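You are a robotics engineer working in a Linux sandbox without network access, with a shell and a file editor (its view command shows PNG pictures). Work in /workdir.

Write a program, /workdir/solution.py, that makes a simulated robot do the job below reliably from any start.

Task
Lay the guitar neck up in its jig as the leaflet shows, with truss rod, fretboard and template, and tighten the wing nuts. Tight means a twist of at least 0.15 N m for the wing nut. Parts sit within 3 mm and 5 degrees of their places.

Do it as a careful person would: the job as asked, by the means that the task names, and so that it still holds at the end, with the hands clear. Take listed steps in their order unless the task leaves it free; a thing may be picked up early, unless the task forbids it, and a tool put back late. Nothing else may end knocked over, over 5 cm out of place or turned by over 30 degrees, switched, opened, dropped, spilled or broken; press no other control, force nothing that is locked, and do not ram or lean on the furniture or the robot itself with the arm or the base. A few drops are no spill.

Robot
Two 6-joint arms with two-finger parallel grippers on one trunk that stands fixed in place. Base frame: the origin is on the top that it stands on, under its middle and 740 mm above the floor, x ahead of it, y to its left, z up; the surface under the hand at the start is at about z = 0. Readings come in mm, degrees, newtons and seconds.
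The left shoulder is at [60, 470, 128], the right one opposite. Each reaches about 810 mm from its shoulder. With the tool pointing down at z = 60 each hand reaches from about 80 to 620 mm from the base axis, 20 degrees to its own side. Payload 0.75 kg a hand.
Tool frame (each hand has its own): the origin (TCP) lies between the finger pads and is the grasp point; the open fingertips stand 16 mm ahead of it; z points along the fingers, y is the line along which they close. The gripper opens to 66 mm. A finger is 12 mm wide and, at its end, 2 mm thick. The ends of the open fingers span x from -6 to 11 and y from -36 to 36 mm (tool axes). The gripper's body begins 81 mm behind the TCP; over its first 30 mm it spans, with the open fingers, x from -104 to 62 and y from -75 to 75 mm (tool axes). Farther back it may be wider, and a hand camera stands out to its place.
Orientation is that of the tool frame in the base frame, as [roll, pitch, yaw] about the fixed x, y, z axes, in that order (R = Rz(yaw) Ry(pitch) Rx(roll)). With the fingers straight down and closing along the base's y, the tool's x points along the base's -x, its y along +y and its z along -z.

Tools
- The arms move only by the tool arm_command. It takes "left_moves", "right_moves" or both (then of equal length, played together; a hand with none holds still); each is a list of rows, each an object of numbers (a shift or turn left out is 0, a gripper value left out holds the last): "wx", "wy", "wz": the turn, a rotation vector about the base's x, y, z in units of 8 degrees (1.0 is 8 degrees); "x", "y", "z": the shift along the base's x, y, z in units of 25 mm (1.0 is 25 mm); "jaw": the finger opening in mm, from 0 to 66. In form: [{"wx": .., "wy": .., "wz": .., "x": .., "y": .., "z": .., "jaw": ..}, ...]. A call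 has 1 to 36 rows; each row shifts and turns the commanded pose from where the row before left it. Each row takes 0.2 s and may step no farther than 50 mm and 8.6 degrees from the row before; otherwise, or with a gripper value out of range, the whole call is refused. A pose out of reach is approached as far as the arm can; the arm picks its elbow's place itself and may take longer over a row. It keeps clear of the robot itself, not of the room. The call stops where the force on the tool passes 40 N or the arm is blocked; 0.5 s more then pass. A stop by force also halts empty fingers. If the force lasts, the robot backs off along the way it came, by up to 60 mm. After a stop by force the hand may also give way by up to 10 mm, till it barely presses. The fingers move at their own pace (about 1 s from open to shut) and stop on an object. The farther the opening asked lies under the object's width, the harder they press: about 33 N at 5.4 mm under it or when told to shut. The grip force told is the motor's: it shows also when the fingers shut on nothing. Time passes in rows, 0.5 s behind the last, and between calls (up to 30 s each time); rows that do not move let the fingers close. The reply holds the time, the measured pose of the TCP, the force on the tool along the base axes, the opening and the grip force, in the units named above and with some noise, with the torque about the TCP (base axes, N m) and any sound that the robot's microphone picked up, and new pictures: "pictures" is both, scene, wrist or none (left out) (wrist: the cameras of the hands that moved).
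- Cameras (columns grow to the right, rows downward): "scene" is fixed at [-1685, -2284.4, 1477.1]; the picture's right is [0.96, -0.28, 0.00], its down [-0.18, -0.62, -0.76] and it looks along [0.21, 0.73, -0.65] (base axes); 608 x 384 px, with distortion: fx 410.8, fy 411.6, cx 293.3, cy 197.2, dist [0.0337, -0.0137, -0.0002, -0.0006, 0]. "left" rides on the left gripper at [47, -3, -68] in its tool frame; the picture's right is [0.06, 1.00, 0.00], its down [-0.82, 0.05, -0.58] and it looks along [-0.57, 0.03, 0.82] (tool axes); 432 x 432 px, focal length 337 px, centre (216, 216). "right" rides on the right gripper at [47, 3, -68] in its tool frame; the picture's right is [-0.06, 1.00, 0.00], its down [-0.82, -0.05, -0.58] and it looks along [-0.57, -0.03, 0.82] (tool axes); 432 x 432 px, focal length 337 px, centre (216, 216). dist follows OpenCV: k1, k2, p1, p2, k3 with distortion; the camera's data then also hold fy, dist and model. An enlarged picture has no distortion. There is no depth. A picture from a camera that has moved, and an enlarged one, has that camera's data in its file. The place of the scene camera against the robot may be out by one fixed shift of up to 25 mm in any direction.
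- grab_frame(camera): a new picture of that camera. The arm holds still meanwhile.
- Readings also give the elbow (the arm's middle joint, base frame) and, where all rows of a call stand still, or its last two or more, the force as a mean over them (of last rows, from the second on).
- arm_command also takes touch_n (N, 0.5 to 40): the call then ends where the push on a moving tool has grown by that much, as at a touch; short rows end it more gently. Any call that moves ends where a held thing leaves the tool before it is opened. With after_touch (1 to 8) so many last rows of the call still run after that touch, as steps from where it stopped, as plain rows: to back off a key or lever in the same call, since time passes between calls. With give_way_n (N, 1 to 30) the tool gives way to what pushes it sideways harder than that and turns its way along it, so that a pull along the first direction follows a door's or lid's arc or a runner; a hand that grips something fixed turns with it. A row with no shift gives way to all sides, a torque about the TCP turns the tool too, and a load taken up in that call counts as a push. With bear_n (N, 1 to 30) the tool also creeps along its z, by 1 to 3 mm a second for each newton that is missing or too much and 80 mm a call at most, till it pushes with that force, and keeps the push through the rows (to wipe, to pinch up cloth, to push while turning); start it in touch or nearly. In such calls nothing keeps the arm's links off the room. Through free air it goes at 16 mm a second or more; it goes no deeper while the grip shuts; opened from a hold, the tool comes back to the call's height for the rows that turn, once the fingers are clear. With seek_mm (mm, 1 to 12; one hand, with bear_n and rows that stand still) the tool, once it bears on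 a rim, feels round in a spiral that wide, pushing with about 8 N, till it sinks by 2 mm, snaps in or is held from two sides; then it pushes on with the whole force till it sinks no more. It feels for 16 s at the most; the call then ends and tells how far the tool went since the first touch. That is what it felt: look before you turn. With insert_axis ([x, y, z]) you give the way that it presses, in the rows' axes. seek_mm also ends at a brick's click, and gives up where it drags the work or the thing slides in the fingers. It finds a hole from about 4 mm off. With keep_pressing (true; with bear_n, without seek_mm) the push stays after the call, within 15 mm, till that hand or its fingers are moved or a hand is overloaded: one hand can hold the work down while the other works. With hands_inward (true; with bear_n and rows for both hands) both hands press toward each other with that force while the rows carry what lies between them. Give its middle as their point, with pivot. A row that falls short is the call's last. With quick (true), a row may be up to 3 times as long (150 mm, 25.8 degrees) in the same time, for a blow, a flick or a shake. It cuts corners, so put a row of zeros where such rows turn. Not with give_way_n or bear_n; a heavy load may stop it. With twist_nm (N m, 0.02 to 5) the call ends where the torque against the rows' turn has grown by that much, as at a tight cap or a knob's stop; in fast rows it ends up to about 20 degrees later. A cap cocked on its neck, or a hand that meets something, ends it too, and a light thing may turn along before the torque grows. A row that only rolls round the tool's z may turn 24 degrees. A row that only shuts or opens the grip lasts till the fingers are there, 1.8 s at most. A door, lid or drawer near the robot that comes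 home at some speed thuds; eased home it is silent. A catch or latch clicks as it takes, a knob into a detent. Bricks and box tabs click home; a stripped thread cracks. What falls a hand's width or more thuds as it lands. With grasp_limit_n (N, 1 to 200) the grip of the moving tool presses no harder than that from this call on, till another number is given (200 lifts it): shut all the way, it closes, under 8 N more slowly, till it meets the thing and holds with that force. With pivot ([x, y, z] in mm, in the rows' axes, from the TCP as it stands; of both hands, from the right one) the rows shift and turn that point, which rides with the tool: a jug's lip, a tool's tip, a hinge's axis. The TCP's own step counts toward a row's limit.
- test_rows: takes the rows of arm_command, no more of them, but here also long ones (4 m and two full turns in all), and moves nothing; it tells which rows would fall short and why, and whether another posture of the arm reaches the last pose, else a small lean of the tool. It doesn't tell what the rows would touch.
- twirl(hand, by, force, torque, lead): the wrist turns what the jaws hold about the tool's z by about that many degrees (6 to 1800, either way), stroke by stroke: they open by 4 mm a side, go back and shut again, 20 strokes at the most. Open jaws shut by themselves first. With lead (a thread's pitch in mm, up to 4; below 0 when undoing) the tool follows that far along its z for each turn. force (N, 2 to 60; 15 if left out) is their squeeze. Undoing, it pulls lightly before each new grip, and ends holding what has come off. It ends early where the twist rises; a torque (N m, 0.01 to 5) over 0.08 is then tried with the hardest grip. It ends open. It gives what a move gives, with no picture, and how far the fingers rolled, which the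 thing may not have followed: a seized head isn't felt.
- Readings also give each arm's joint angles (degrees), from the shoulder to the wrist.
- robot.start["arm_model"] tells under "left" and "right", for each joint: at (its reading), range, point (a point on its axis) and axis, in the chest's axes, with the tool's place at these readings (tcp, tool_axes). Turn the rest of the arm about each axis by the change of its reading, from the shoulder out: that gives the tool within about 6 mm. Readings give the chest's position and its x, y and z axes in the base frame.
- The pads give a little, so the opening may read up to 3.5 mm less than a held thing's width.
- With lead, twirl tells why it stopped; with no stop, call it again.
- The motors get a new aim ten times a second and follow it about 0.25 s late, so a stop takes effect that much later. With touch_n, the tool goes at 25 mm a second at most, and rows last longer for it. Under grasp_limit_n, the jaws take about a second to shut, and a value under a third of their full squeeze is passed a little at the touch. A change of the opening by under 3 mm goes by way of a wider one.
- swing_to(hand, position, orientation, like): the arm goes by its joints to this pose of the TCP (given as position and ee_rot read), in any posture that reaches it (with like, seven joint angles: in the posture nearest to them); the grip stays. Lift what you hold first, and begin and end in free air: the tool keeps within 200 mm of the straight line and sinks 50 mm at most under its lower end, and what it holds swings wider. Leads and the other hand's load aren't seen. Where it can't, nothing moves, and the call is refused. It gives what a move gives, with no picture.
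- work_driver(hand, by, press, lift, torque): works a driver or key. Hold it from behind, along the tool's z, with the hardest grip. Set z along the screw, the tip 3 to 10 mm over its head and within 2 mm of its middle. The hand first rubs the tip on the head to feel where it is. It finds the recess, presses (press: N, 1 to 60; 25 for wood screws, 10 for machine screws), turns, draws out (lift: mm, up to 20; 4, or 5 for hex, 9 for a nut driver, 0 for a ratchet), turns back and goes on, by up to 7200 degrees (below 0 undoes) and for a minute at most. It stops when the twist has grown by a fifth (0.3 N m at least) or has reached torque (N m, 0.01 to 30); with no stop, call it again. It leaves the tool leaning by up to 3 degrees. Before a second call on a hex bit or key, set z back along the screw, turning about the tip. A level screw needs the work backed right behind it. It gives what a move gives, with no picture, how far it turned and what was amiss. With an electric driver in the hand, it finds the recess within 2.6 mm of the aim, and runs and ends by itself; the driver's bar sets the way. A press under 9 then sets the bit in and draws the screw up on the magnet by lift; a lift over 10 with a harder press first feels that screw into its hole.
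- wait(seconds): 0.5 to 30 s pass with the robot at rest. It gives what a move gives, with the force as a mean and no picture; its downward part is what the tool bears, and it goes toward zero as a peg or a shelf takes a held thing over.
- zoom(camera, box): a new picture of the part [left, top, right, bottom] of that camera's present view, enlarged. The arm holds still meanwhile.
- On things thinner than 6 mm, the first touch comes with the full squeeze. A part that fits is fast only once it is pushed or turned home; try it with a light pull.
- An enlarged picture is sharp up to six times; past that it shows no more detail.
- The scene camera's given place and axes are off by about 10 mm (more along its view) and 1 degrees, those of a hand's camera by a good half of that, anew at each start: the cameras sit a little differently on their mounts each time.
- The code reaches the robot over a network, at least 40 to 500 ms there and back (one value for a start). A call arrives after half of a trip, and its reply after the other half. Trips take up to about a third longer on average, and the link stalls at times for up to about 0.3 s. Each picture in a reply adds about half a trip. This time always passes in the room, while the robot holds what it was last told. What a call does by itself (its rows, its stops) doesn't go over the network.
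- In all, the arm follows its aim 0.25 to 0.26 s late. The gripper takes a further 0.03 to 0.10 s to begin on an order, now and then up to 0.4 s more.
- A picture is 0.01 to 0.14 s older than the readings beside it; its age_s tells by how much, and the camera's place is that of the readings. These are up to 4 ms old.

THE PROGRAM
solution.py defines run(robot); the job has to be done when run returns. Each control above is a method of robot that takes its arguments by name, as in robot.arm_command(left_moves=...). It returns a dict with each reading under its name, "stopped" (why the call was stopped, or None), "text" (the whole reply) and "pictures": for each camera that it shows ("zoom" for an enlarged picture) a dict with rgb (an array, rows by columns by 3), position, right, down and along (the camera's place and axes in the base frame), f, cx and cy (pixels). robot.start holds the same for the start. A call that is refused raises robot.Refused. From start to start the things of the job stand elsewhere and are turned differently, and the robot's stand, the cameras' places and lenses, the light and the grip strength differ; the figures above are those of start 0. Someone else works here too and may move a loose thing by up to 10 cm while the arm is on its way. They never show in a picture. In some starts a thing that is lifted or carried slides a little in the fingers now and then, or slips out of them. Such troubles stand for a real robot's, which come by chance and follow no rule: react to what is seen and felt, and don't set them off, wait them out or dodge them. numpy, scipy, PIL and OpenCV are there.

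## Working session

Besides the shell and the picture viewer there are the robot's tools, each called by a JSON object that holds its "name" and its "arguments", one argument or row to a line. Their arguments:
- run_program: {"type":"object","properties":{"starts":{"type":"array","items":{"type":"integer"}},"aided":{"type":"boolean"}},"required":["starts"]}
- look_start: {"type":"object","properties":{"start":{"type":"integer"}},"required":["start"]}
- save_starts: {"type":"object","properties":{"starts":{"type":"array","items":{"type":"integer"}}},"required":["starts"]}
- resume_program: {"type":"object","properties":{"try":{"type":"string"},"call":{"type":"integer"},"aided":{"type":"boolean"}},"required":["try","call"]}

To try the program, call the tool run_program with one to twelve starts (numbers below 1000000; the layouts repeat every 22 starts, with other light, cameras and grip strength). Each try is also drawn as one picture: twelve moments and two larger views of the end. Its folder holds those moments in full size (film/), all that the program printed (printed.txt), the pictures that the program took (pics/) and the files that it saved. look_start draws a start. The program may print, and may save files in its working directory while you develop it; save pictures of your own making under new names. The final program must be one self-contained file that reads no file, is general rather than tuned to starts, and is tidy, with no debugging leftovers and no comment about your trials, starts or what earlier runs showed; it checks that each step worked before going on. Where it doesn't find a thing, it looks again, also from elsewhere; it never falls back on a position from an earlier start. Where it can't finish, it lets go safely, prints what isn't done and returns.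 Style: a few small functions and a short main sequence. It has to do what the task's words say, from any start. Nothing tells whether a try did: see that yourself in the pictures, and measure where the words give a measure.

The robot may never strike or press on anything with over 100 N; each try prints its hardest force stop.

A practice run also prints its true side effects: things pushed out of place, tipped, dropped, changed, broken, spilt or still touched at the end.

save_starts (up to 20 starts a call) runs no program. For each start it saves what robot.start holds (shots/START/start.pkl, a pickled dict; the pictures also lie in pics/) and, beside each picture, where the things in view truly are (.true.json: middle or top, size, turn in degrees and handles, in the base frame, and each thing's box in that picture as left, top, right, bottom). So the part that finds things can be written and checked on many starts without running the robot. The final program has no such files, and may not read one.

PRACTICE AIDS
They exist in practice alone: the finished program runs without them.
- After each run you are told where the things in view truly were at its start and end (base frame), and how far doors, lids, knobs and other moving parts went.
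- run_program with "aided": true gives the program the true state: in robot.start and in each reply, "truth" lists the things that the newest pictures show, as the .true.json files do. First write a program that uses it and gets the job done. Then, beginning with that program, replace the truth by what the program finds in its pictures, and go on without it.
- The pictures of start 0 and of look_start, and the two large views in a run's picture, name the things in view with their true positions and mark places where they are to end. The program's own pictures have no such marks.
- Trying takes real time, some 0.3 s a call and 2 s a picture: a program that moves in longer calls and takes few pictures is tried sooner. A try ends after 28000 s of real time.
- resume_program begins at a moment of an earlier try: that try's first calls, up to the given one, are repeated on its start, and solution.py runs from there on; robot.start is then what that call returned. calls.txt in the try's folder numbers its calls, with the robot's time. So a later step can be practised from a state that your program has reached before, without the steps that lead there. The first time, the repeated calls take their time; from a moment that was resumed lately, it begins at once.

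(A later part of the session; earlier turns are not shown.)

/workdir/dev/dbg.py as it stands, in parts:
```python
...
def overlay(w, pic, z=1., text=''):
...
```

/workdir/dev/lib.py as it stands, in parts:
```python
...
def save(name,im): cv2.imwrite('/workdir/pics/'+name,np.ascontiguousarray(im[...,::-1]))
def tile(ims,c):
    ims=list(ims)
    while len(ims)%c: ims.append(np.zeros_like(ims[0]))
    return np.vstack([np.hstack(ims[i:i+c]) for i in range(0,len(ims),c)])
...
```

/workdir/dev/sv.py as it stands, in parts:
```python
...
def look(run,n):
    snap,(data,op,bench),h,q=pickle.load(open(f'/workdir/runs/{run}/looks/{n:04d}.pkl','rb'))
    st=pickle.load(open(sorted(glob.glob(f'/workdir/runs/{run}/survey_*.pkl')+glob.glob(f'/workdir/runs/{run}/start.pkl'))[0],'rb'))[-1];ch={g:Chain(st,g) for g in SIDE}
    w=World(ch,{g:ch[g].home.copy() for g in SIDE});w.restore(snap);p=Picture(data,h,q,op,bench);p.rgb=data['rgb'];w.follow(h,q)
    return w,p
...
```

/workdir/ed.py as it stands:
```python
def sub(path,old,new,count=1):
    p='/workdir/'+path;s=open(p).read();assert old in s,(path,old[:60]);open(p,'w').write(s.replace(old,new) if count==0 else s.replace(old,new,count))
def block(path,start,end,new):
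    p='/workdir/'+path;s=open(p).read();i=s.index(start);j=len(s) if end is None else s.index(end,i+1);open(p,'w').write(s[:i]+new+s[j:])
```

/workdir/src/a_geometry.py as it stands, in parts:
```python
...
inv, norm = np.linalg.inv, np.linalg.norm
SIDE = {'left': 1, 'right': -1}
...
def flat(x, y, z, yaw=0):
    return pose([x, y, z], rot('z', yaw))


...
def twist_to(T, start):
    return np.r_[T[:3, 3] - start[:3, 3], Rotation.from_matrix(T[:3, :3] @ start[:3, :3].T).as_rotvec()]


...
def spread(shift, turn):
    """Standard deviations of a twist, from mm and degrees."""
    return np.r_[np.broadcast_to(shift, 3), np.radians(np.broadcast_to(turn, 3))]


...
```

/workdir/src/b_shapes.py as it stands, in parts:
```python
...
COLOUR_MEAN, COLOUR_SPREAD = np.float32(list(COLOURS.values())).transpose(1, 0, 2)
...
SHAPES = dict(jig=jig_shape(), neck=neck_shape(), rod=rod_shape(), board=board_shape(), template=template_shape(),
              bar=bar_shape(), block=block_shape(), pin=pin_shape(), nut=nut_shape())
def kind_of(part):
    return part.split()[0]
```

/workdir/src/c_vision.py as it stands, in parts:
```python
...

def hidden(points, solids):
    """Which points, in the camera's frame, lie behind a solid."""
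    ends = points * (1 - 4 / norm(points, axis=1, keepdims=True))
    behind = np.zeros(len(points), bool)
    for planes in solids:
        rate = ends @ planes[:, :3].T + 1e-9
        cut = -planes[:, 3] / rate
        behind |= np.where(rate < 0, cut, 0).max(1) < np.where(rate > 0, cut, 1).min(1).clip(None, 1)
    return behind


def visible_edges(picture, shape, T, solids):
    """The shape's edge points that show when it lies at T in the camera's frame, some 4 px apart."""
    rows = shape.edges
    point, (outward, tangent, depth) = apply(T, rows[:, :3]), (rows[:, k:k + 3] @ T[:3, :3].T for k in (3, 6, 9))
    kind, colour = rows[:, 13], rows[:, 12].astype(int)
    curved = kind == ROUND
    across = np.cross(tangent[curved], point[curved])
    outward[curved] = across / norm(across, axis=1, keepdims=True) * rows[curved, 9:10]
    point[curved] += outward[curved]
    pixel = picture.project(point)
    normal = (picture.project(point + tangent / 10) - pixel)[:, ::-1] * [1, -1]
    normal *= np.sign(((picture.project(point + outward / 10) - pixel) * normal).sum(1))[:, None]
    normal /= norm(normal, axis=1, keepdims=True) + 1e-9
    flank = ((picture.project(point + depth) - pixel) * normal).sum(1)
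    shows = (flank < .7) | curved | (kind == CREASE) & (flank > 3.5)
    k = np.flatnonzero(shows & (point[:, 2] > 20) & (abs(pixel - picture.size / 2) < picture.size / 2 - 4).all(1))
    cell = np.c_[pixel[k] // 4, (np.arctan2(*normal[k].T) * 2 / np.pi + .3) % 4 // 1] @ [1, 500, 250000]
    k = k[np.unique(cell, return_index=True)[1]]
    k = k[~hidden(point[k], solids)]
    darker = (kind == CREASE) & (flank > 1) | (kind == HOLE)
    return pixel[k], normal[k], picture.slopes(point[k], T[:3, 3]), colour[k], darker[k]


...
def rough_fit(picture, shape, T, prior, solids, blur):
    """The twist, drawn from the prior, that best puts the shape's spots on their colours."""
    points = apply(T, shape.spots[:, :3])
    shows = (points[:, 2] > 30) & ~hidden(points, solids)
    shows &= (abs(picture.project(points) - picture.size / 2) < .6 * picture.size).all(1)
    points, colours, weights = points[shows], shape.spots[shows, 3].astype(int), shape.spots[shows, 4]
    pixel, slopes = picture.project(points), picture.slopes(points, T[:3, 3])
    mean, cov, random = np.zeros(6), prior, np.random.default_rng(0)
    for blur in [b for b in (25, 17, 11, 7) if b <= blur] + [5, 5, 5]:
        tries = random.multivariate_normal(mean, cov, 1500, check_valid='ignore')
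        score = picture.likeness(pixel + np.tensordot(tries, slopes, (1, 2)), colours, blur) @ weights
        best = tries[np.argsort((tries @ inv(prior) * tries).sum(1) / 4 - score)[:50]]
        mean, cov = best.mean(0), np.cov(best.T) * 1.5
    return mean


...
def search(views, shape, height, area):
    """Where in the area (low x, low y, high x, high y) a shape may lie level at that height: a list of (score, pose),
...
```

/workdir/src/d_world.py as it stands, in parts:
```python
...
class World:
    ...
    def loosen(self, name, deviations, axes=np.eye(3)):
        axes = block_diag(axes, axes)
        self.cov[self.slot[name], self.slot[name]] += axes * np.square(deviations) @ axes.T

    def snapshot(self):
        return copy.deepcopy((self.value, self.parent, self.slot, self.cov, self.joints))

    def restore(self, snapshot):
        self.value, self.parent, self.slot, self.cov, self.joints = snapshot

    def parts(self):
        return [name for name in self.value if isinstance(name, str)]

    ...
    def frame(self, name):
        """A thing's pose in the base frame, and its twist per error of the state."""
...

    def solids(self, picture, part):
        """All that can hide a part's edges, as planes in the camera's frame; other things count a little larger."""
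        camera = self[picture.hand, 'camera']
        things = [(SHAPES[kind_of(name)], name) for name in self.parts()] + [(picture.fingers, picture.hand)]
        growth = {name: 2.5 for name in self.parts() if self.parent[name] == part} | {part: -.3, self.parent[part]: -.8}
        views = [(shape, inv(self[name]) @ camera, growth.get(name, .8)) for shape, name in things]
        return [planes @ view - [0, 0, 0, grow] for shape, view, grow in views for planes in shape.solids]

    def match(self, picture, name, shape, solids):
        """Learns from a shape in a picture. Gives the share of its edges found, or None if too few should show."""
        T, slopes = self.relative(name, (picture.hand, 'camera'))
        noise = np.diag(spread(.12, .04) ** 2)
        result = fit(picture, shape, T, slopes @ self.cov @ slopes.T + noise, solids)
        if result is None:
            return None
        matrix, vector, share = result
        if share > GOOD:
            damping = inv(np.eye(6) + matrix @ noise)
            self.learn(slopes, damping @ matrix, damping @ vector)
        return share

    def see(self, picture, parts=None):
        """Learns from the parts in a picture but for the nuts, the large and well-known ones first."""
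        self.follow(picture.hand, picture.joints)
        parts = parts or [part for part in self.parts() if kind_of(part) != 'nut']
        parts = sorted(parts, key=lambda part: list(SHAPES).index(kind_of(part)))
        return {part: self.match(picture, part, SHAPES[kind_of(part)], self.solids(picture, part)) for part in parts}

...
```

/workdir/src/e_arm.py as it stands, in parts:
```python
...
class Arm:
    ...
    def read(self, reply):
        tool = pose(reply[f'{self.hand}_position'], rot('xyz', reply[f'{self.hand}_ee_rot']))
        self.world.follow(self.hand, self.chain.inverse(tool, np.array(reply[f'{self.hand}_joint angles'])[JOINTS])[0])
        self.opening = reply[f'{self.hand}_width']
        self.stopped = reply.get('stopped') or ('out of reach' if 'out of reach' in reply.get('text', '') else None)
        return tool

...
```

View /workdir/runs/019_start3/film.png

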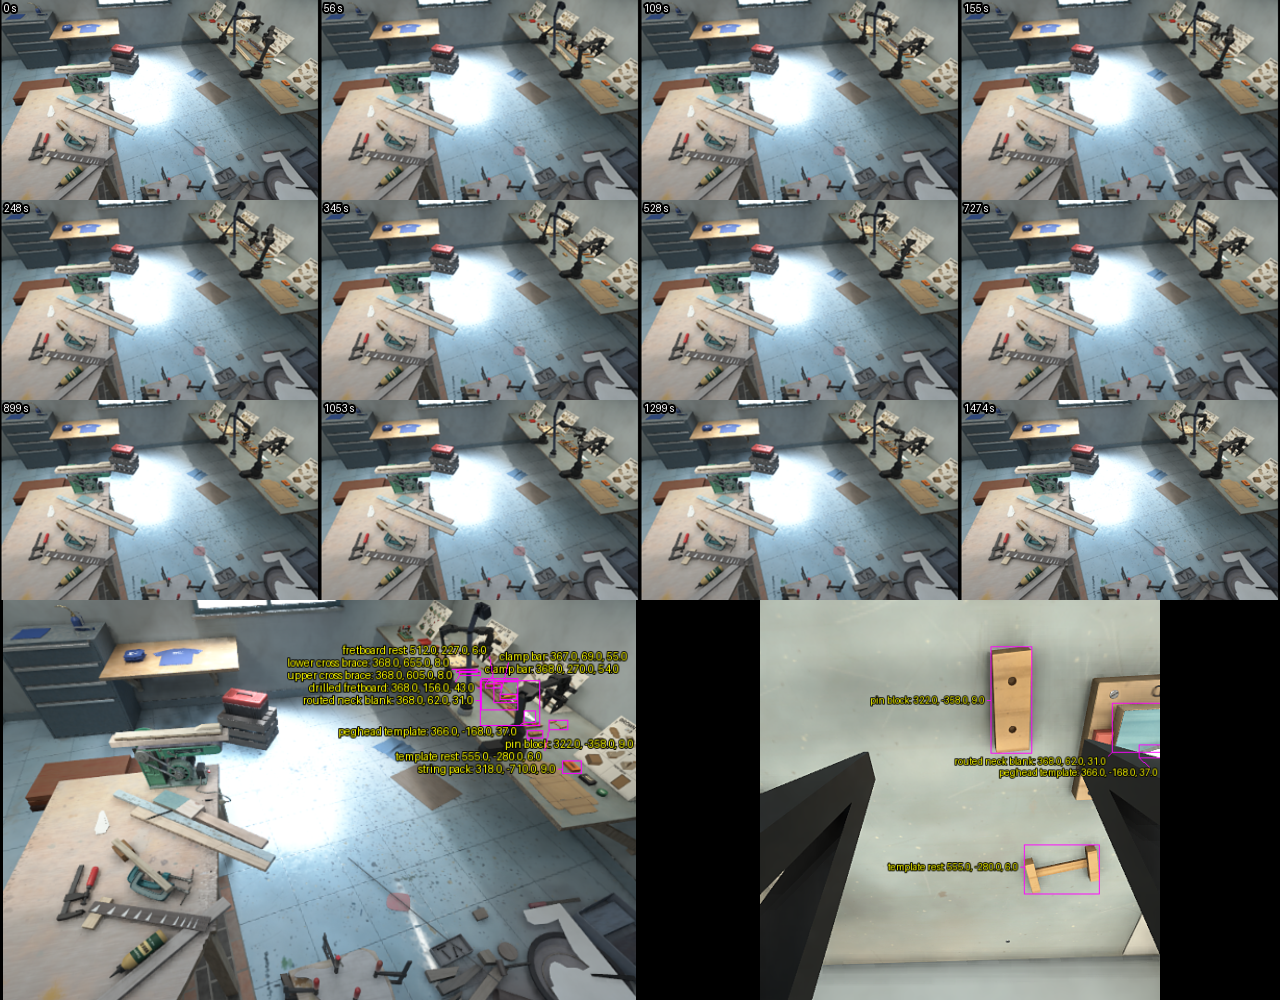

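```bash
cd /workdir && cp -r src src_bak_019 && python3 - <<'P'
from ed import *
sub('src/c_vision.py','''def hidden(points, solids):''','''def solids_at(shape, T, growth=-.3):
    """A shape's solids, grown by that much, as planes in the frame in which it lies at T."""
    return [planes @ inv(T) - [0, 0, 0, growth] for planes in shape.solids]


def hidden(points, solids):''')
sub('src/c_vision.py','k = k[~hidden(point[k], solids)]','k = k[~hidden(point[k], solids + solids_at(shape, T))]')
sub('src/c_vision.py','~hidden(points, solids)\n','~hidden(points, solids + solids_at(shape, T))\n')
block('src/d_world.py','    def solids(self','    def match(','''    def solids(self, picture, part):
        """The other things that can hide a part's edges, as planes in the camera's frame."""
        view = inv(self[picture.hand, 'camera'])
        things = {name: SHAPES[kind_of(name)] for name in self.parts() if name != part} | {picture.hand: picture.fingers}
        growth = {name: 2.5 for name in self.parts() if self.parent[name] == part} | {self.parent[part]: -.8}
        return [planes for name, shape in things.items() for planes in solids_at(shape, view @ self[name], growth.get(name, .8))]

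''')
P
grep -E "look|TRUE|TAKE|INSERT|settle|lower|SOUGHT|lift" runs/019_start19/printed.txt | cut -c1-200 | head -60
```

```text
[24 53s] look right jig:0.48 neck:1.00
[24 53s]     TRUE neck [155.0, -63.0, 13.0] yaw -88.0 tilt 0 z [0.0, 26.0] est (157.1,-61.7,0.0 yaw -89.00 tilt 0.01)
[26 55s] look right jig:1.00 neck:1.00
[26 55s]     TRUE neck [155.0, -63.0, 13.0] yaw -88.0 tilt 0 z [0.0, 26.0] est (157.1,-62.4,0.1 yaw -88.89 tilt 0.02)
[27 58s] settle right [ 0.58  0.17  0.2   0.08 -0.   -0.23] lag [-0.2   0.27  0.09 -0.21  0.18 -0.4 ]
[28 60s] lower 23.2 tool [156.53 -87.42  20.63] give [-0.75  0.22  0.39  0.1   0.1  -0.41] F [1.6, 1.0, 0.9] M [-0.07, 0.0, 0.06] w 65.9
[31 67s] lift 45.0 tool [173.66 -68.06  68.94] give [ -3.1   -7.33 -21.74  -2.75   0.93  -0.19] F [-0.1, 0.3, -9.4] M [0.0, -0.09, -0.01] w 51.2
[31 67s] TAKE neck True
[32 67s] look right jig:1.00 neck in hand moved [-0.15 -0.   -0.08 -0.   -0.03  0.  ]
[32 67s]     TRUE neck [171.0, -52.0, 51.0] yaw -89.0 tilt 1 z [33.0, 68.0] est (172.7,-43.9,47.5 yaw -89.43 tilt 1.44)
[34 72s] look right jig:0.63 rod:1.00 neck in hand moved [-0.16  0.   -0.34  0.   -0.05  0.  ]
[34 72s]     TRUE neck [321.0, -50.0, 51.0] yaw -91.0 tilt 0 z [38.0, 64.0] est (323.6,-41.6,45.8 yaw -91.17 tilt 0.55)
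[36 74s] look left jig:0.86 neck:0.05 rod:1.00 board:0.83 neck in hand moved [ 0.1  -0.    0.01 -0.   -0.    0.  ]
[40 82s] settle right [-0.02  1.34  0.53  0.26 -0.21  0.4 ] lag [-1.28 -0.29 -0.21 -1.09  0.32 -1.2 ]
[41 82s] look right jig:1.00 neck in hand moved [-0.  0.  0.  0.  0. -0.]
[41 82s]     TRUE neck [318.0, -50.0, 36.0] yaw -90.0 tilt 1 z [18.0, 54.0] est (320.2,-41.9,31.9 yaw -90.81 tilt 0.36)
[42 82s] look left jig:0.86 neck:0.04 rod:1.00 neck in hand moved [ 0.06 -0.   -0.   -0.   -0.    0.  ]
[47 92s] settle right [-0.54 -0.36 -1.37 -0.16  0.17  0.  ] lag [-1.41 -0.68 -0.5  -1.15  0.78 -1.05]
[48 94s] lower 9.4 tool [320.32 -64.55  52.15] give [ 0.08  0.37  9.93  0.57 -0.39 -0.21] F [2.0, -7.0, 26.9] M [-0.37, 0.19, 0.47] w 51.2
[49 110s] SOUGHT tool [321.71 -73.53  52.04] give [0. 0. 0. 0. 0. 0.] F [-11.8, -12.3, 6.8] M [0.2, -0.06, 0.33] w 51.2
[49 110s] INSERT neck False [ 8.75  1.06 13.71 -2.59 -0.92 -0.38]
[50 112s] lift 25.0 tool [327.29 -70.98  67.99] give [ -0.26  -1.02 -24.83  -1.98   1.14   0.62] F [-2.3, 1.2, -8.7] M [-0.05, 0.03, 0.46] w 51.3
[51 112s] look right jig:0.80 rod:1.00 neck in hand moved [ 0.44 -0.    0.06 -0.    0.01  0.  ]
[51 112s]     TRUE neck [324.0, -55.0, 52.0] yaw -89.0 tilt 3 z [22.0, 82.0] est (326.3,-46.6,47.1 yaw -90.16 tilt 2.73)
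[53 114s] look left jig:0.86 neck:0.03 rod:1.00 board:0.90 neck in hand moved [ 0.05 -0.   -0.   -0.   -0.    0.  ]
[55 117s] settle right [-0.84 -0.25  1.23  0.41 -0.22  0.02] lag [-1.47 -0.16 -1.13 -1.21  1.35 -1.08]
[56 117s] look right jig:1.00 neck in hand moved [ 0.05  0.   -0.    0.   -0.01  0.  ]
[56 117s]     TRUE neck [318.0, -49.0, 36.0] yaw -90.0 tilt 1 z [18.0, 54.0] est (320.8,-40.4,30.8 yaw -90.45 tilt 0.46)
[57 117s] look left jig:1.00 neck:0.06 rod:1.00 neck in hand moved [ 0.01 -0.   -0.    0.    0.    0.  ]
[62 127s] settle right [ 0.01  0.48  0.02  0.06 -0.11  0.1 ] lag [-1.7  -0.67 -0.33 -1.3   0.74 -0.85]
[63 129s] lower 8.0 tool [319.81 -64.97  50.88] give [-0.19 -0.06  7.84  0.16 -0.15 -0.15] F [1.6, -7.6, 26.0] M [-0.33, 0.21, 0.41] w 51.2
[64 146s] SOUGHT tool [321.51 -66.27  51.16] give [0. 0. 0. 0. 0. 0.] F [0.1, 5.6, 6.5] M [-0.26, -0.17, -0.74] w 51.3
[64 146s] INSERT neck False [ 1.72  0.74 13.02 -2.24 -0.38 -0.07]
[65 148s] lift 25.0 tool [328.74 -69.71  69.59] give [  1.79  -6.89 -22.49  -2.48   1.19   1.22] F [-0.2, 1.2, -8.9] M [0.07, -0.04, -0.08] w 51.2
[66 148s] look right jig:0.70 rod:1.00 neck in hand moved [ 0.14 -0.    0.03 -0.    0.01  0.  ]
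[66 148s]     TRUE neck [325.0, -54.0, 55.0] yaw -89.0 tilt 2 z [32.0, 78.0] est (327.2,-45.8,48.7 yaw -89.19 tilt 2.56)
[68 150s] look left jig:0.74 neck:0.05 rod:0.97 board:0.85 neck in hand moved [ 0.03 -0.   -0.   -0.   -0.    0.  ]
[73 158s] settle right [ 2.41  2.24 -1.99  0.22 -0.13 -0.06] lag [-0.6  -1.22 -0.63 -1.3   1.06 -1.51]
[74 158s] look right jig:1.00 neck in hand moved [ 0.05  0.    0.    0.   -0.    0.  ]
[74 158s]     TRUE neck [315.0, -53.0, 41.0] yaw -89.0 tilt 1 z [27.0, 55.0] est (318.1,-42.6,34.1 yaw -90.48 tilt 0.25)
[75 158s] look left jig:0.89 neck:1.00 rod:1.00 neck in hand moved [11.31 -0.02  0.3  -0.02 -3.99 -0.57]
[80 169s] settle right [-0.62  0.03  0.85  0.02 -0.18  0.32] lag [-1.42 -0.8  -0.   -0.74  1.04 -1.51]
[81 170s] lower 7.1 tool [320.95 -51.93  50.86] give [ 0.43 -0.32  6.22  0.19  0.28 -0.19] F [0.3, -9.6, 24.1] M [0.58, 1.32, 0.86] w 51.3
[82 186s] SOUGHT tool [317.28 -64.22  52.38] give [0. 0. 0. 0. 0. 0.] F [3.6, 10.9, 3.7] M [-0.13, 0.25, 0.09] w 51.7
[82 186s] INSERT neck False [13.07  0.19 13.22  7.18 -1.05 -1.82]
[83 188s] lift 25.0 tool [323.14 -71.73  72.17] give [  1.27 -11.44 -21.24  -2.91   1.5   -1.13] F [0.2, -0.4, -7.9] M [0.01, -0.08, -0.04] w 51.7
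[84 188s] look right jig:0.56 neck:0.78 rod:0.19 neck in hand moved [-0.25  0.43  3.9   0.3  -1.17 -1.49]
[84 188s]     TRUE neck [322.0, -58.0, 59.0] yaw -91.0 tilt 7 z [34.0, 84.0] est (325.6,-62.0,46.2 yaw -91.39 tilt 6.81)
[86 190s] look left jig:0.70 neck:1.00 rod:0.93 board:0.82 neck in hand moved [-1.19  0.02 -0.16  0.05 -0.04 -0.  ]
[91 198s] settle right [ 0.65 -1.5   3.23  0.26 -0.17 -0.59] lag [-0.76  0.05  0.19 -0.77  0.8  -1.59]
[92 198s] look right jig:1.00 neck:0.99 neck in hand moved [-0.18 -0.03 -0.02 -0.24  0.13  0.6 ]
[92 198s]     TRUE neck [317.0, -37.0, 41.0] yaw -90.0 tilt 1 z [25.0, 57.0] est (319.9,-38.7,28.3 yaw -90.39 tilt 0.49)
[93 198s] look left jig:0.90 neck:1.00 rod:0.95 neck in hand moved [ 0.4  -0.03  0.   -0.01 -0.02  0.05]
[98 208s] settle right [ 3.37 -0.16  0.87  0.16 -0.12 -0.03] lag [-0.29  0.37  0.94 -0.28 -0.04 -0.28]
[99 210s] lower 7.1 tool [316.58 -52.23  54.44] give [-2.17 -0.32  5.72 -0.17  0.16  0.01] F [-3.9, -9.0, 6.7] M [0.31, 0.37, 0.26] w 51.2
[100 221s] SOUGHT tool [307.65 -53.1   52.79] give [0. 0. 0. 0. 0. 0.] F [-0.3, -0.5, 7.7] M [0.06, 0.37, 0.66] w 51.1
[101 223s] lower 6.0 tool [307.55 -53.08  52.72] give [-0.09  0.01  5.91  0.3  -0.02 -0.1 ] F [-0.2, -1.3, 13.1] M [-0.12, 0.58, 0.55] w 51.1
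[102 240s] SOUGHT tool [304.43 -54.31  52.89] give [0. 0. 0. 0. 0. 0.] F [-1.2, -7.1, 5.1] M [0.19, 0.44, 0.37] w 51.7
[102 240s] INSERT neck False [  1.18 -13.72  10.43   3.82   2.96  -2.88]
[103 242s] lift 45.0 tool [304.78 -52.01  79.65] give [ -4.14  -0.21 -34.76  -2.99   1.55   0.31] F [5.5, 7.4, -15.1] M [0.05, -0.05, 0.53] w 51.7
```

```bash
cd /workdir && cat > dev/a1.py <<'P'
exec(open('/workdir/dev/sv.py').read())
def deg(d): return np.r_[d[:3], np.degrees(d[3:])]
ims=[]
for n in (32,34,36,41):
    for k in (1,4,8):
        w,p=look('019_start19',n)
        v=w.value['neck'].copy()
        d=spread([1.5,1.5/4,1.5],[2/3,2,2/3])
        w.see(p,['jig'])
        w.loosen('neck',d*k)
        r=w.see(p,['neck'])
        print(n,k,r,deg(twist_to(w.value['neck'],v)))
        if k!=8: ims.append(overlay(w,p,1.,f'{n} {k}'))
save('a.png',tile(ims,4))
P
OMP_NUM_THREADS=1 python3 dev/a1.py
```

```text
32 1 {'neck': np.float64(0.8560194336260862)} [ 0.01 -0.04  7.84 -0.09 -0.68  0.21]
32 4 {'neck': np.float64(0.8649446531942597)} [ 0.49 -0.03  8.12 -0.14 -0.64  0.22]
32 8 {'neck': np.float64(0.8571769919368509)} [ 2.59 -0.02  8.2  -0.15 -0.64  0.22]
34 1 {'neck': np.float64(0.9632114958619761)} [ 0.51 -0.07  8.23 -0.14 -0.64  0.23]
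34 4 {'neck': np.float64(0.9749784226534048)} [ 2.22 -0.08  8.43 -0.11 -0.63  0.24]
34 8 {'neck': np.float64(0.9757129738426653)} [ 6.96 -0.06  8.6  -0.13 -0.61  0.24]
36 1 {'neck': np.float64(0.978915527058271)} [10.83  0.4   2.09  0.13  0.45  0.2 ]
36 4 {'neck': np.float64(0.9758326001305899)} [11.2   0.64  4.44 -0.29  0.29  0.22]
36 8 {'neck': np.float64(0.9767523859068685)} [11.2   0.68  6.5  -0.7  -0.04  0.19]
41 1 {'neck': np.float64(0.9999999999999934)} [ 1.01  0.12  8.72 -0.13  0.47 -0.21]
41 4 {'neck': np.float64(0.9999999999999998)} [ 3.02  0.11  8.92 -0.14  0.5  -0.21]
41 8 {'neck': np.float64(0.9999999999999989)} [ 8.22  0.09  9.   -0.14  0.49 -0.21]
```

```bash
cd /workdir && for r in 017_start3 018_start19 018_start2 018_start3 018_start8 019_start0 019_start3 019_start8; do echo == $r; grep -E "SOUGHT|INSERT" runs/$r/printed.txt | cut -c1-110 | awk '/SOUGHT/{s=s" S";next}{print $0, s; s=""}' | grep -E " S$|False"; done; grep -h "look.*in hand" runs/019_start{0,3,8}/printed.txt | python3 -c "
import sys,re,collections
d=collections.defaultdict(list)
for l in sys.stdin:
    m=re.search(r'(neck|rod|board|template|block|bar \d|pin \d) in hand',l)
    if not m: continue
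    p=m.group(1);s=re.search(p+r':(\d\.\d\d)',l)
    d[p.split()[0]].append(('R' if 'relook' in l else '')+(s.group(1) if s else 'None'))
for k,v in d.items(): print(k,' '.join(v))
"
```

```text
== 017_start3
== 018_start19
[52 135s] INSERT neck False [20.76 -0.18  5.3   0.05 -2.14  0.2 ]  S S S
[70 191s] INSERT neck False [ 15.22 -10.4    6.89  -4.36  -6.96  -2.48]  S S
[87 215s] INSERT neck False [-1.59 -1.78 18.35 -0.02  0.77  0.47] 
[107 274s] INSERT neck False [ 11.34 -19.21   9.24  -7.57  -4.53  -2.13]  S S
[146 338s] INSERT neck False [ 1.24  0.96 17.53  0.19  0.15 -0.21] 
[164 378s] INSERT neck False [14.23 -5.92 10.74 -6.84 -4.92  0.1 ]  S
[181 402s] INSERT neck False [ 2.75 -0.69 19.81 -0.48 -0.38  1.14] 
[198 426s] INSERT neck False [-4.05  1.51 21.64  0.58  1.74 -0.24] 
[243 529s] INSERT neck False [ 26.7  -15.33  11.29  -9.74  -3.22  -0.22]  S S
[272 565s] INSERT neck False [ 0.5   0.91 22.31 -0.11  1.02  0.33] 
[289 589s] INSERT neck False [-2.57  1.67 22.77  0.44  1.04  0.27] 
[335 694s] INSERT neck False [ 16.34 -18.57  10.02  -9.21  -3.57  -5.12]  S S
[357 763s] INSERT neck False [24.92 -7.89  9.79 -3.66 -6.51 -5.06]  S S S
[375 797s] INSERT neck False [15.58 -0.99 20.13 -7.28 -5.12  4.7 ]  S
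[392 822s] INSERT neck False [ 3.03  6.73 21.1   1.34  0.58 -1.31] 
[434 898s] INSERT neck False [12.55 -2.7  11.36 -7.97 -3.81  1.49]  S
[454 945s] INSERT neck False [ 16.45 -11.26  10.07  -3.86  -4.42   3.5 ]  S S
[471 969s] INSERT neck False [ 0.84 -1.58 16.26 -0.49 -0.04  1.  ] 
[489 1004s] INSERT neck False [16.   -4.26 18.63 -8.12 -4.72  2.97]  S
== 018_start2
== 018_start3
== 018_start8
== 019_start0
[253 401s] INSERT template True [ 4.63 -0.83 -1.47  0.14  0.58  0.28]  S
== 019_start3
[364 642s] INSERT bar 0 True [ 0.73  0.25  2.65  0.37  0.76 -0.37]  S
== 019_start8
neck 0.81 0.57 0.95 0.65 1.00 0.21 R0.21 0.27 R0.27 0.82 0.70 0.74 0.28 R0.27 0.64 1.00 0.51 1.00
rod 0.89 0.95 0.36 0.97 0.55 1.00 1.00 0.37 0.97 1.00 0.98 1.00 0.67 1.00 1.00 1.00 1.00 0.65 1.00 1.00 1.00 1.00 0.71 1.00 0.55 0.87 0.96 0.94 0.99 1.00
block 1.00 0.91 1.00 0.79 1.00 0.94
pin 0.84 0.83 0.70 0.88 1.00 0.83 0.80 0.68 0.93 0.84 1.00 0.80 0.44 0.81 0.89 0.80 0.88 0.66
board 0.88 0.87 0.58 0.82 0.79 0.87 0.87 0.46 0.87 0.84 0.88 0.88 0.46 0.89 0.88
template 0.32 R0.37 0.43 0.46 0.75 0.87 0.86
bar 0.84 0.83 0.79 0.52 0.87 0.84 0.85 0.94 0.98 0.98 0.85 0.91 0.94 0.97 0.88 0.88 0.84 0.83 0.84 0.88
```

```bash
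cd /workdir && grep -E "look.*(neck:0\.[0-5].*neck in hand|template:0\.[0-4].*template in hand|rod:0\.[0-4].*rod in hand|board:0\.[0-4].*board in hand)" runs/019_start{0,3,8}/printed.txt | cut -c1-150; cat > dev/a2.py <<'P'
exec(open('/workdir/dev/sv.py').read())
ims=[]
for a in sys.argv[1:]:
    run,n,part=a.split(':');w,p=look('019_start'+run,int(n));r=w.see(p);print(a,r[part])
    ims.append(overlay(w,p,1.2,a,[part]))
save('a.png',tile(ims,3))
P
```

```text
runs/019_start0/printed.txt:[33 67s] look left jig:0.79 neck:0.57 neck in hand moved [-0.03  0.02  0.08  0.09  0.03  0.03]
runs/019_start0/printed.txt:[67 118s] look right jig:0.52 neck:0.41 rod:0.36 board:0.14 template:1.00 bar 0:1.00 rod in hand moved [ 2.96  0.06  1.93 
runs/019_start0/printed.txt:[99 163s] look right jig:0.58 neck:0.61 rod:0.37 board:0.16 template:1.00 bar 0:1.00 rod in hand moved [-4.17  0.09  1.44 
runs/019_start0/printed.txt:[248 382s] look right jig:0.88 neck:0.85 board:0.90 template:0.32 pin 1:0.80 template in hand moved [-0.07  0.    0.04 -0.
runs/019_start0/printed.txt:[248 382s] relook right template:0.37 template in hand moved [-0.63  0.09  0.58  0.09  0.07 -0.12]
runs/019_start0/printed.txt:[250 385s] look right jig:0.88 neck:1.00 board:0.93 template:0.43 template in hand moved [ 0.02  0.01 -0.02 -0.01  0.    0
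runs/019_start3/printed.txt:[35 75s] look left neck:0.21 neck in hand moved [0. 0. 0. 0. 0. 0.]
runs/019_start3/printed.txt:[35 75s] relook left neck:0.21 neck in hand moved [0. 0. 0. 0. 0. 0.]
runs/019_start3/printed.txt:[37 81s] look left jig:0.73 neck:0.27 bar 0:1.00 neck in hand moved [-0.02 -0.   -0.2   0.   -0.01 -0.  ]
runs/019_start3/printed.txt:[37 81s] relook left neck:0.27 neck in hand moved [0. 0. 0. 0. 0. 0.]
runs/019_start3/printed.txt:[262 465s] look right jig:0.59 neck:1.00 board:0.46 bar 0:1.00 bar 1:1.00 board in hand moved [ 0.05 -0.08 -0.    0.03  0.
runs/019_start3/printed.txt:[296 520s] look right jig:0.91 neck:1.00 board:0.80 template:0.46 pin 1:0.36 template in hand moved [-0.29 -0.   -0.54  0.
runs/019_start8/printed.txt:[54 108s] look right neck:0.28 neck in hand moved [0. 0. 0. 0. 0. 0.]
runs/019_start8/printed.txt:[54 108s] relook right neck:0.27 neck in hand moved [0. 0. 0. 0. 0. 0.]
runs/019_start8/printed.txt:[62 129s] look right jig:0.78 neck:0.51 neck in hand moved [ 0.03 -0.01 -0.06 -0.02  0.07 -0.  ]
runs/019_start8/printed.txt:[217 384s] look right jig:0.84 neck:0.89 board:0.46 template:1.00 bar 0:1.00 bar 1:1.00 board in hand moved [ 0.06 -0.04 -
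```

```bash
cd /workdir && OMP_NUM_THREADS=1 python3 dev/a2.py 3:35:neck 3:37:neck 8:54:neck 0:248:template 3:296:template 3:262:board
```

```text
3:35:neck 0.21125728245988598
3:37:neck 0.26506426484285084
8:54:neck 0.26704462868458273
0:248:template 0.44497927761981854
3:296:template 0.4602929474673796
3:262:board 0.46038849222066736
```

View /workdir/pics/a.png

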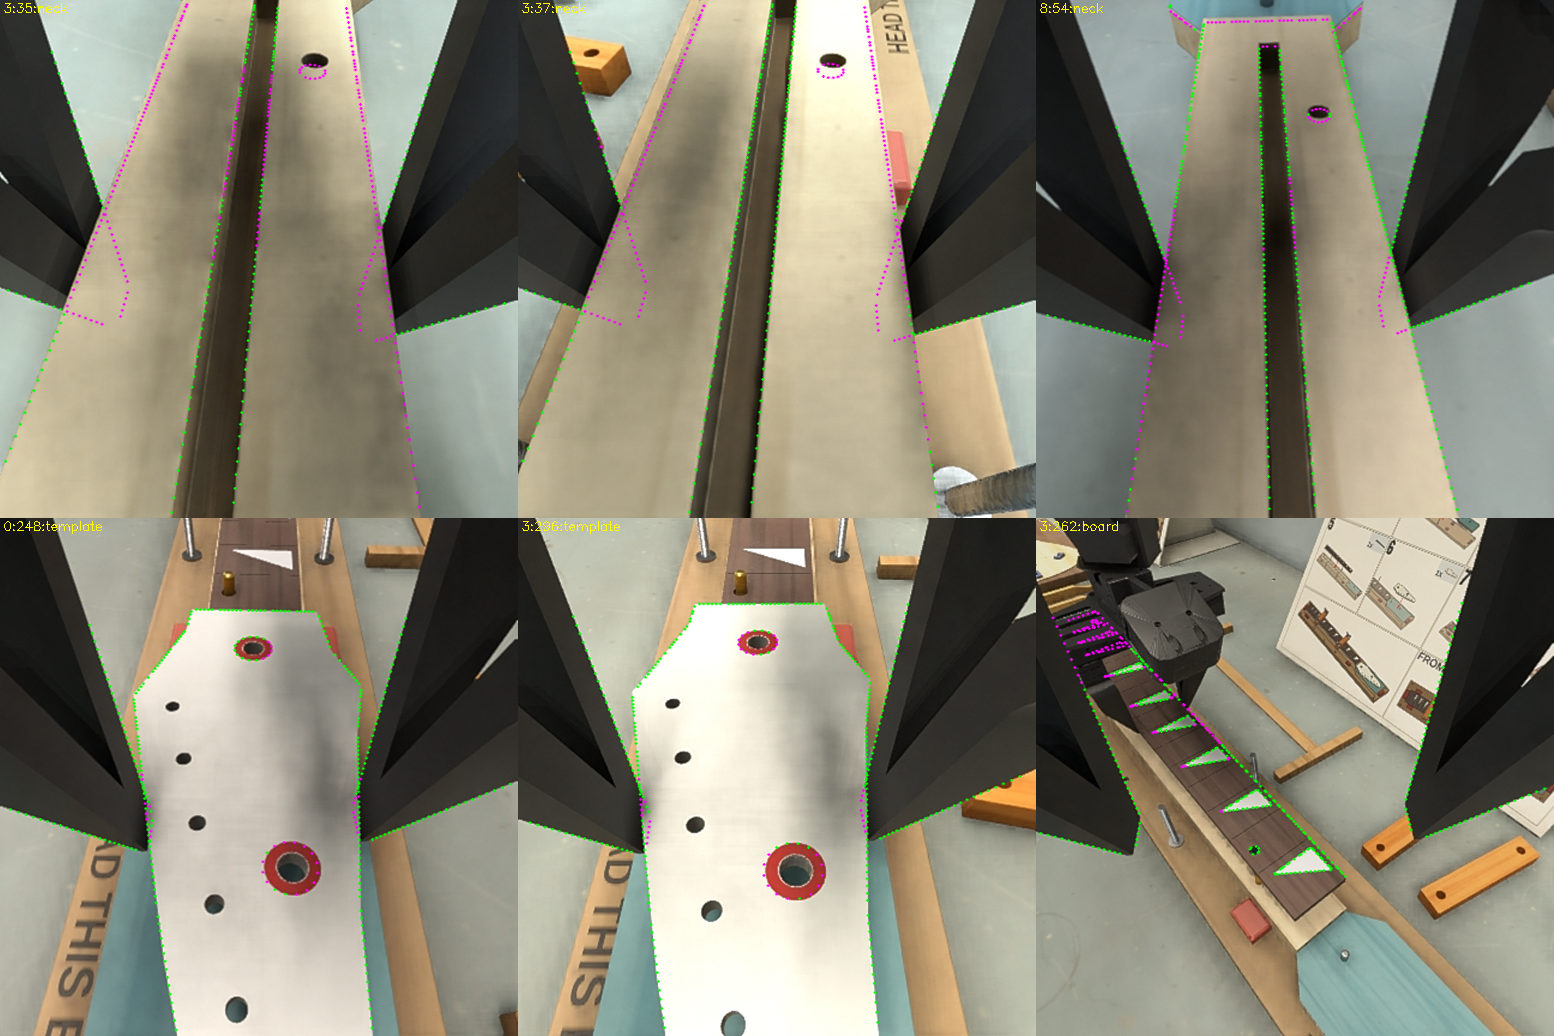

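```bash
cd /workdir && cat > dev/a3.py <<'P'
exec(open('/workdir/dev/sv.py').read())
def deg(d): return np.r_[d[:3], np.degrees(d[3:])]
ims=[]
GOOD=0.01
for run,n in (('3',35),('3',37),('8',54)):
    for s in (0,-8,-4,4,8):
        w,p=look('019_start'+run,n)
        v=w.value['neck'].copy()
        w.value['neck']=flat(s,0,0)@v
        r=w.see(p,['neck'])
        print(run,n,s,r,deg(twist_to(w.value['neck'],v)))
        if s in (0,-4): ims.append(overlay(w,p,1.2,f'{run} {n} {s}',['neck']))
save('a.png',tile(ims,3))
P
OMP_NUM_THREADS=1 python3 dev/a3.py
```

```text
3 35 0 {'neck': np.float64(0.21125728245988598)} [-0.85  0.05 -0.53 -0.45 -1.67  0.13]
3 35 -8 {'neck': np.float64(0.20999994581771894)} [-1.51  0.1  -0.39 -0.59 -1.56  0.12]
3 35 -4 {'neck': np.float64(0.21275327258321275)} [-1.15  0.07 -0.45 -0.5  -1.63  0.12]
3 35 4 {'neck': np.float64(0.19588821117125205)} [ 3.96  0.05 -0.44 -0.47 -1.65  0.12]
3 35 8 {'neck': np.float64(0.20133299061935456)} [ 7.95  0.05 -0.41 -0.47 -1.65  0.11]
3 37 0 {'neck': np.float64(0.26505452748108443)} [-0.68  0.04 -0.44 -0.38 -1.81  0.14]
3 37 -8 {'neck': np.float64(0.28249164392506354)} [-0.97  0.04 -0.39 -0.36 -1.74  0.13]
3 37 -4 {'neck': np.float64(0.27128247191268257)} [-0.82  0.03 -0.42 -0.35 -1.76  0.13]
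3 37 4 {'neck': np.float64(0.2791264833386528)} [-0.54  0.03 -0.48 -0.37 -1.82  0.14]
3 37 8 {'neck': np.float64(0.20165398651097208)} [ 8.12  0.03 -0.33 -0.34 -1.75  0.13]
8 54 0 {'neck': np.float64(0.26704462868458273)} [-0.89  0.03 -0.01  0.04 -0.5  -0.01]
8 54 -8 {'neck': np.float64(0.30632617152814423)} [-1.8   0.08  0.27 -0.12 -0.37 -0.  ]
8 54 -4 {'neck': np.float64(0.32089026811303994)} [-1.31  0.06  0.13 -0.05 -0.44 -0.  ]
8 54 4 {'neck': np.float64(0.2680073665031318)} [-0.5   0.04 -0.16 -0.01 -0.54 -0.01]
8 54 8 {'neck': np.float64(0.26706217873274735)} [ 0.01  0.01 -0.28  0.08 -0.63 -0.01]
```

View /workdir/pics/a.png

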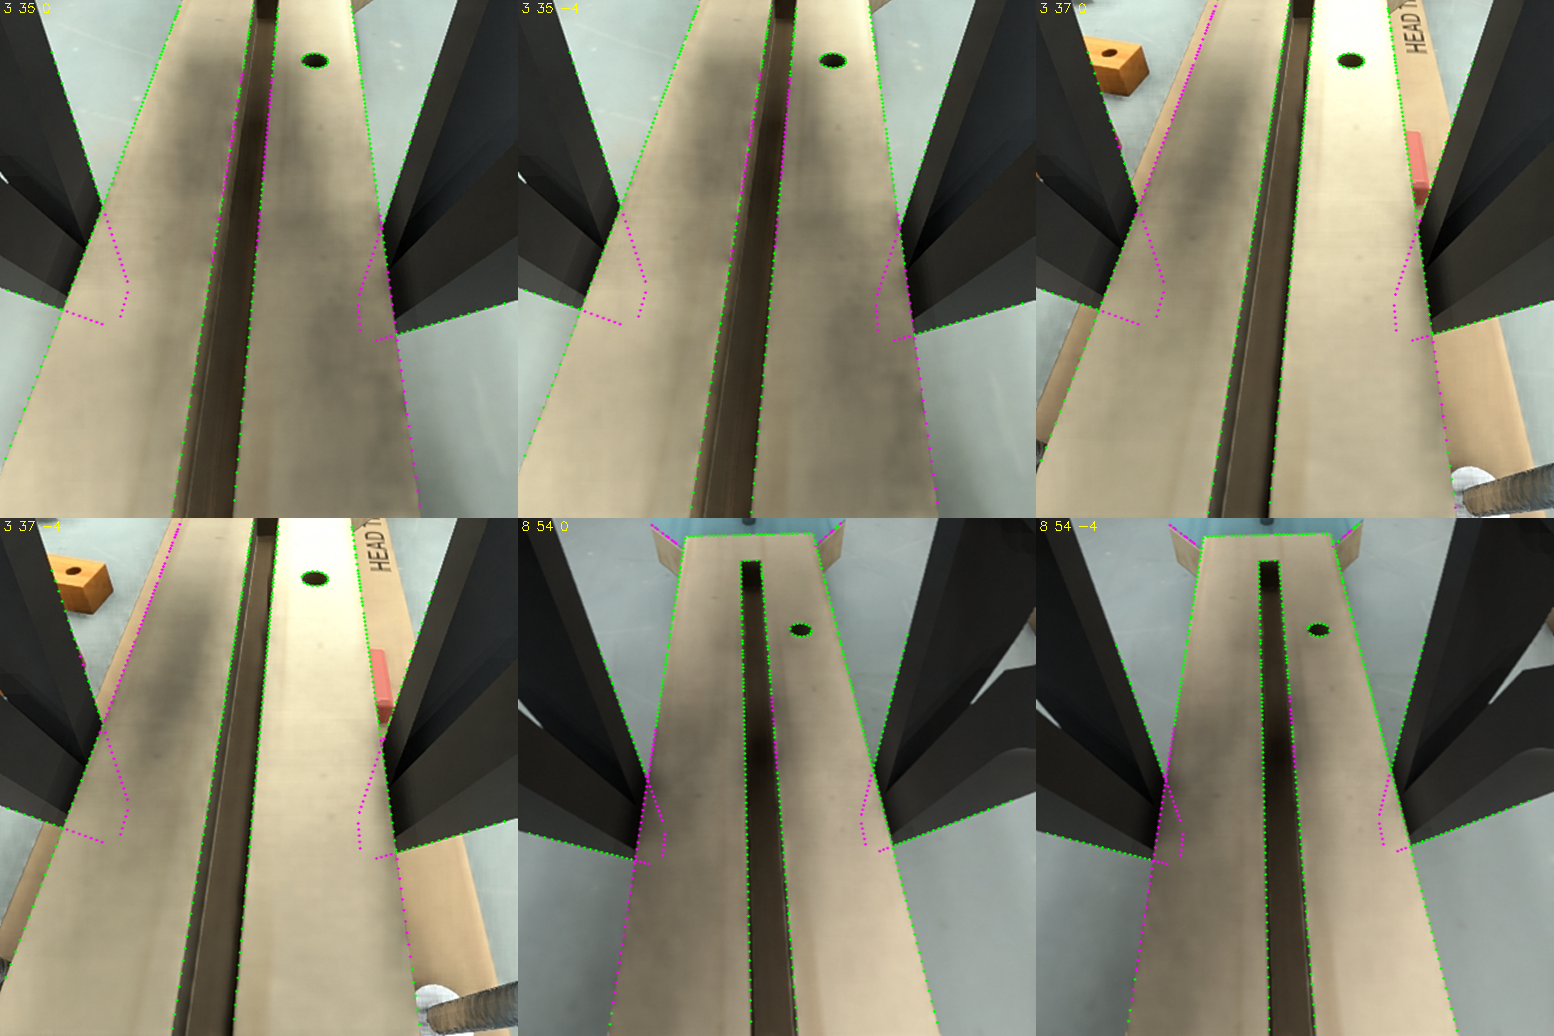

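```bash
cd /workdir && cat > dev/a4.py <<'P'
exec(open('/workdir/dev/sv.py').read())
import collections,os
def deg(d): return np.r_[d[:3], np.degrees(d[3:])]
old=misfit
def make(extra):
    def m(seen,colours):
        if isinstance(colours,slice): return old(seen,colours)
        off=seen[...,:3]-COLOUR_MEAN[colours]
        slack=COLOUR_SPREAD[colours]+seen[...,3:]*np.float32([.1,.03,.05])+(off<0)*np.float32([0,0,extra])
        return ((off/slack)**2).sum(-1)
    return m
res=collections.defaultdict(list);rng=np.random.default_rng(0)
for run in sys.argv[1:]:
  for f in sorted(glob.glob(f'/workdir/runs/{run}/looks/*.pkl')):
    n=int(f[-8:-4]);w,p=look(run,n);snap=w.snapshot();a=rng.uniform(0,6.28)
    for e in (0,.2):
        misfit=make(e);w.restore(copy.deepcopy(snap));r=w.see(p);s2=w.snapshot()
        for k,v in r.items():
            if v is None: continue
            res[kind_of(k),w.parent[k] in SIDE,e].append(v)
            if v>.5 and n%3==0:
                w.restore(copy.deepcopy(s2));T=w.value[k].copy();w.value[k]=T@flat(14*np.cos(a),14*np.sin(a),0);w.loosen(k,spread([1,1,.1],.3))
                q=w.see(p,[k])[k]
                if q is not None and norm((w.value[k]-T)[:3,3])>4: res[kind_of(k),'false',e].append(q)
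for k in sorted(res,key=str): v=np.array(res[k]);print(k,len(v),np.percentile(v,[5,25,50,75,95]),f'{(v>GOOD).mean():.2f}')
P
(OMP_NUM_THREADS=1 python3 dev/a4.py 019_start3 > /tmp/o1 & OMP_NUM_THREADS=1 python3 dev/a4.py 019_start8 > /tmp/o2; wait); paste /tmp/o1 /tmp/o2 | column -t -s$'\t'
```

```text
bash: column: command not found
```

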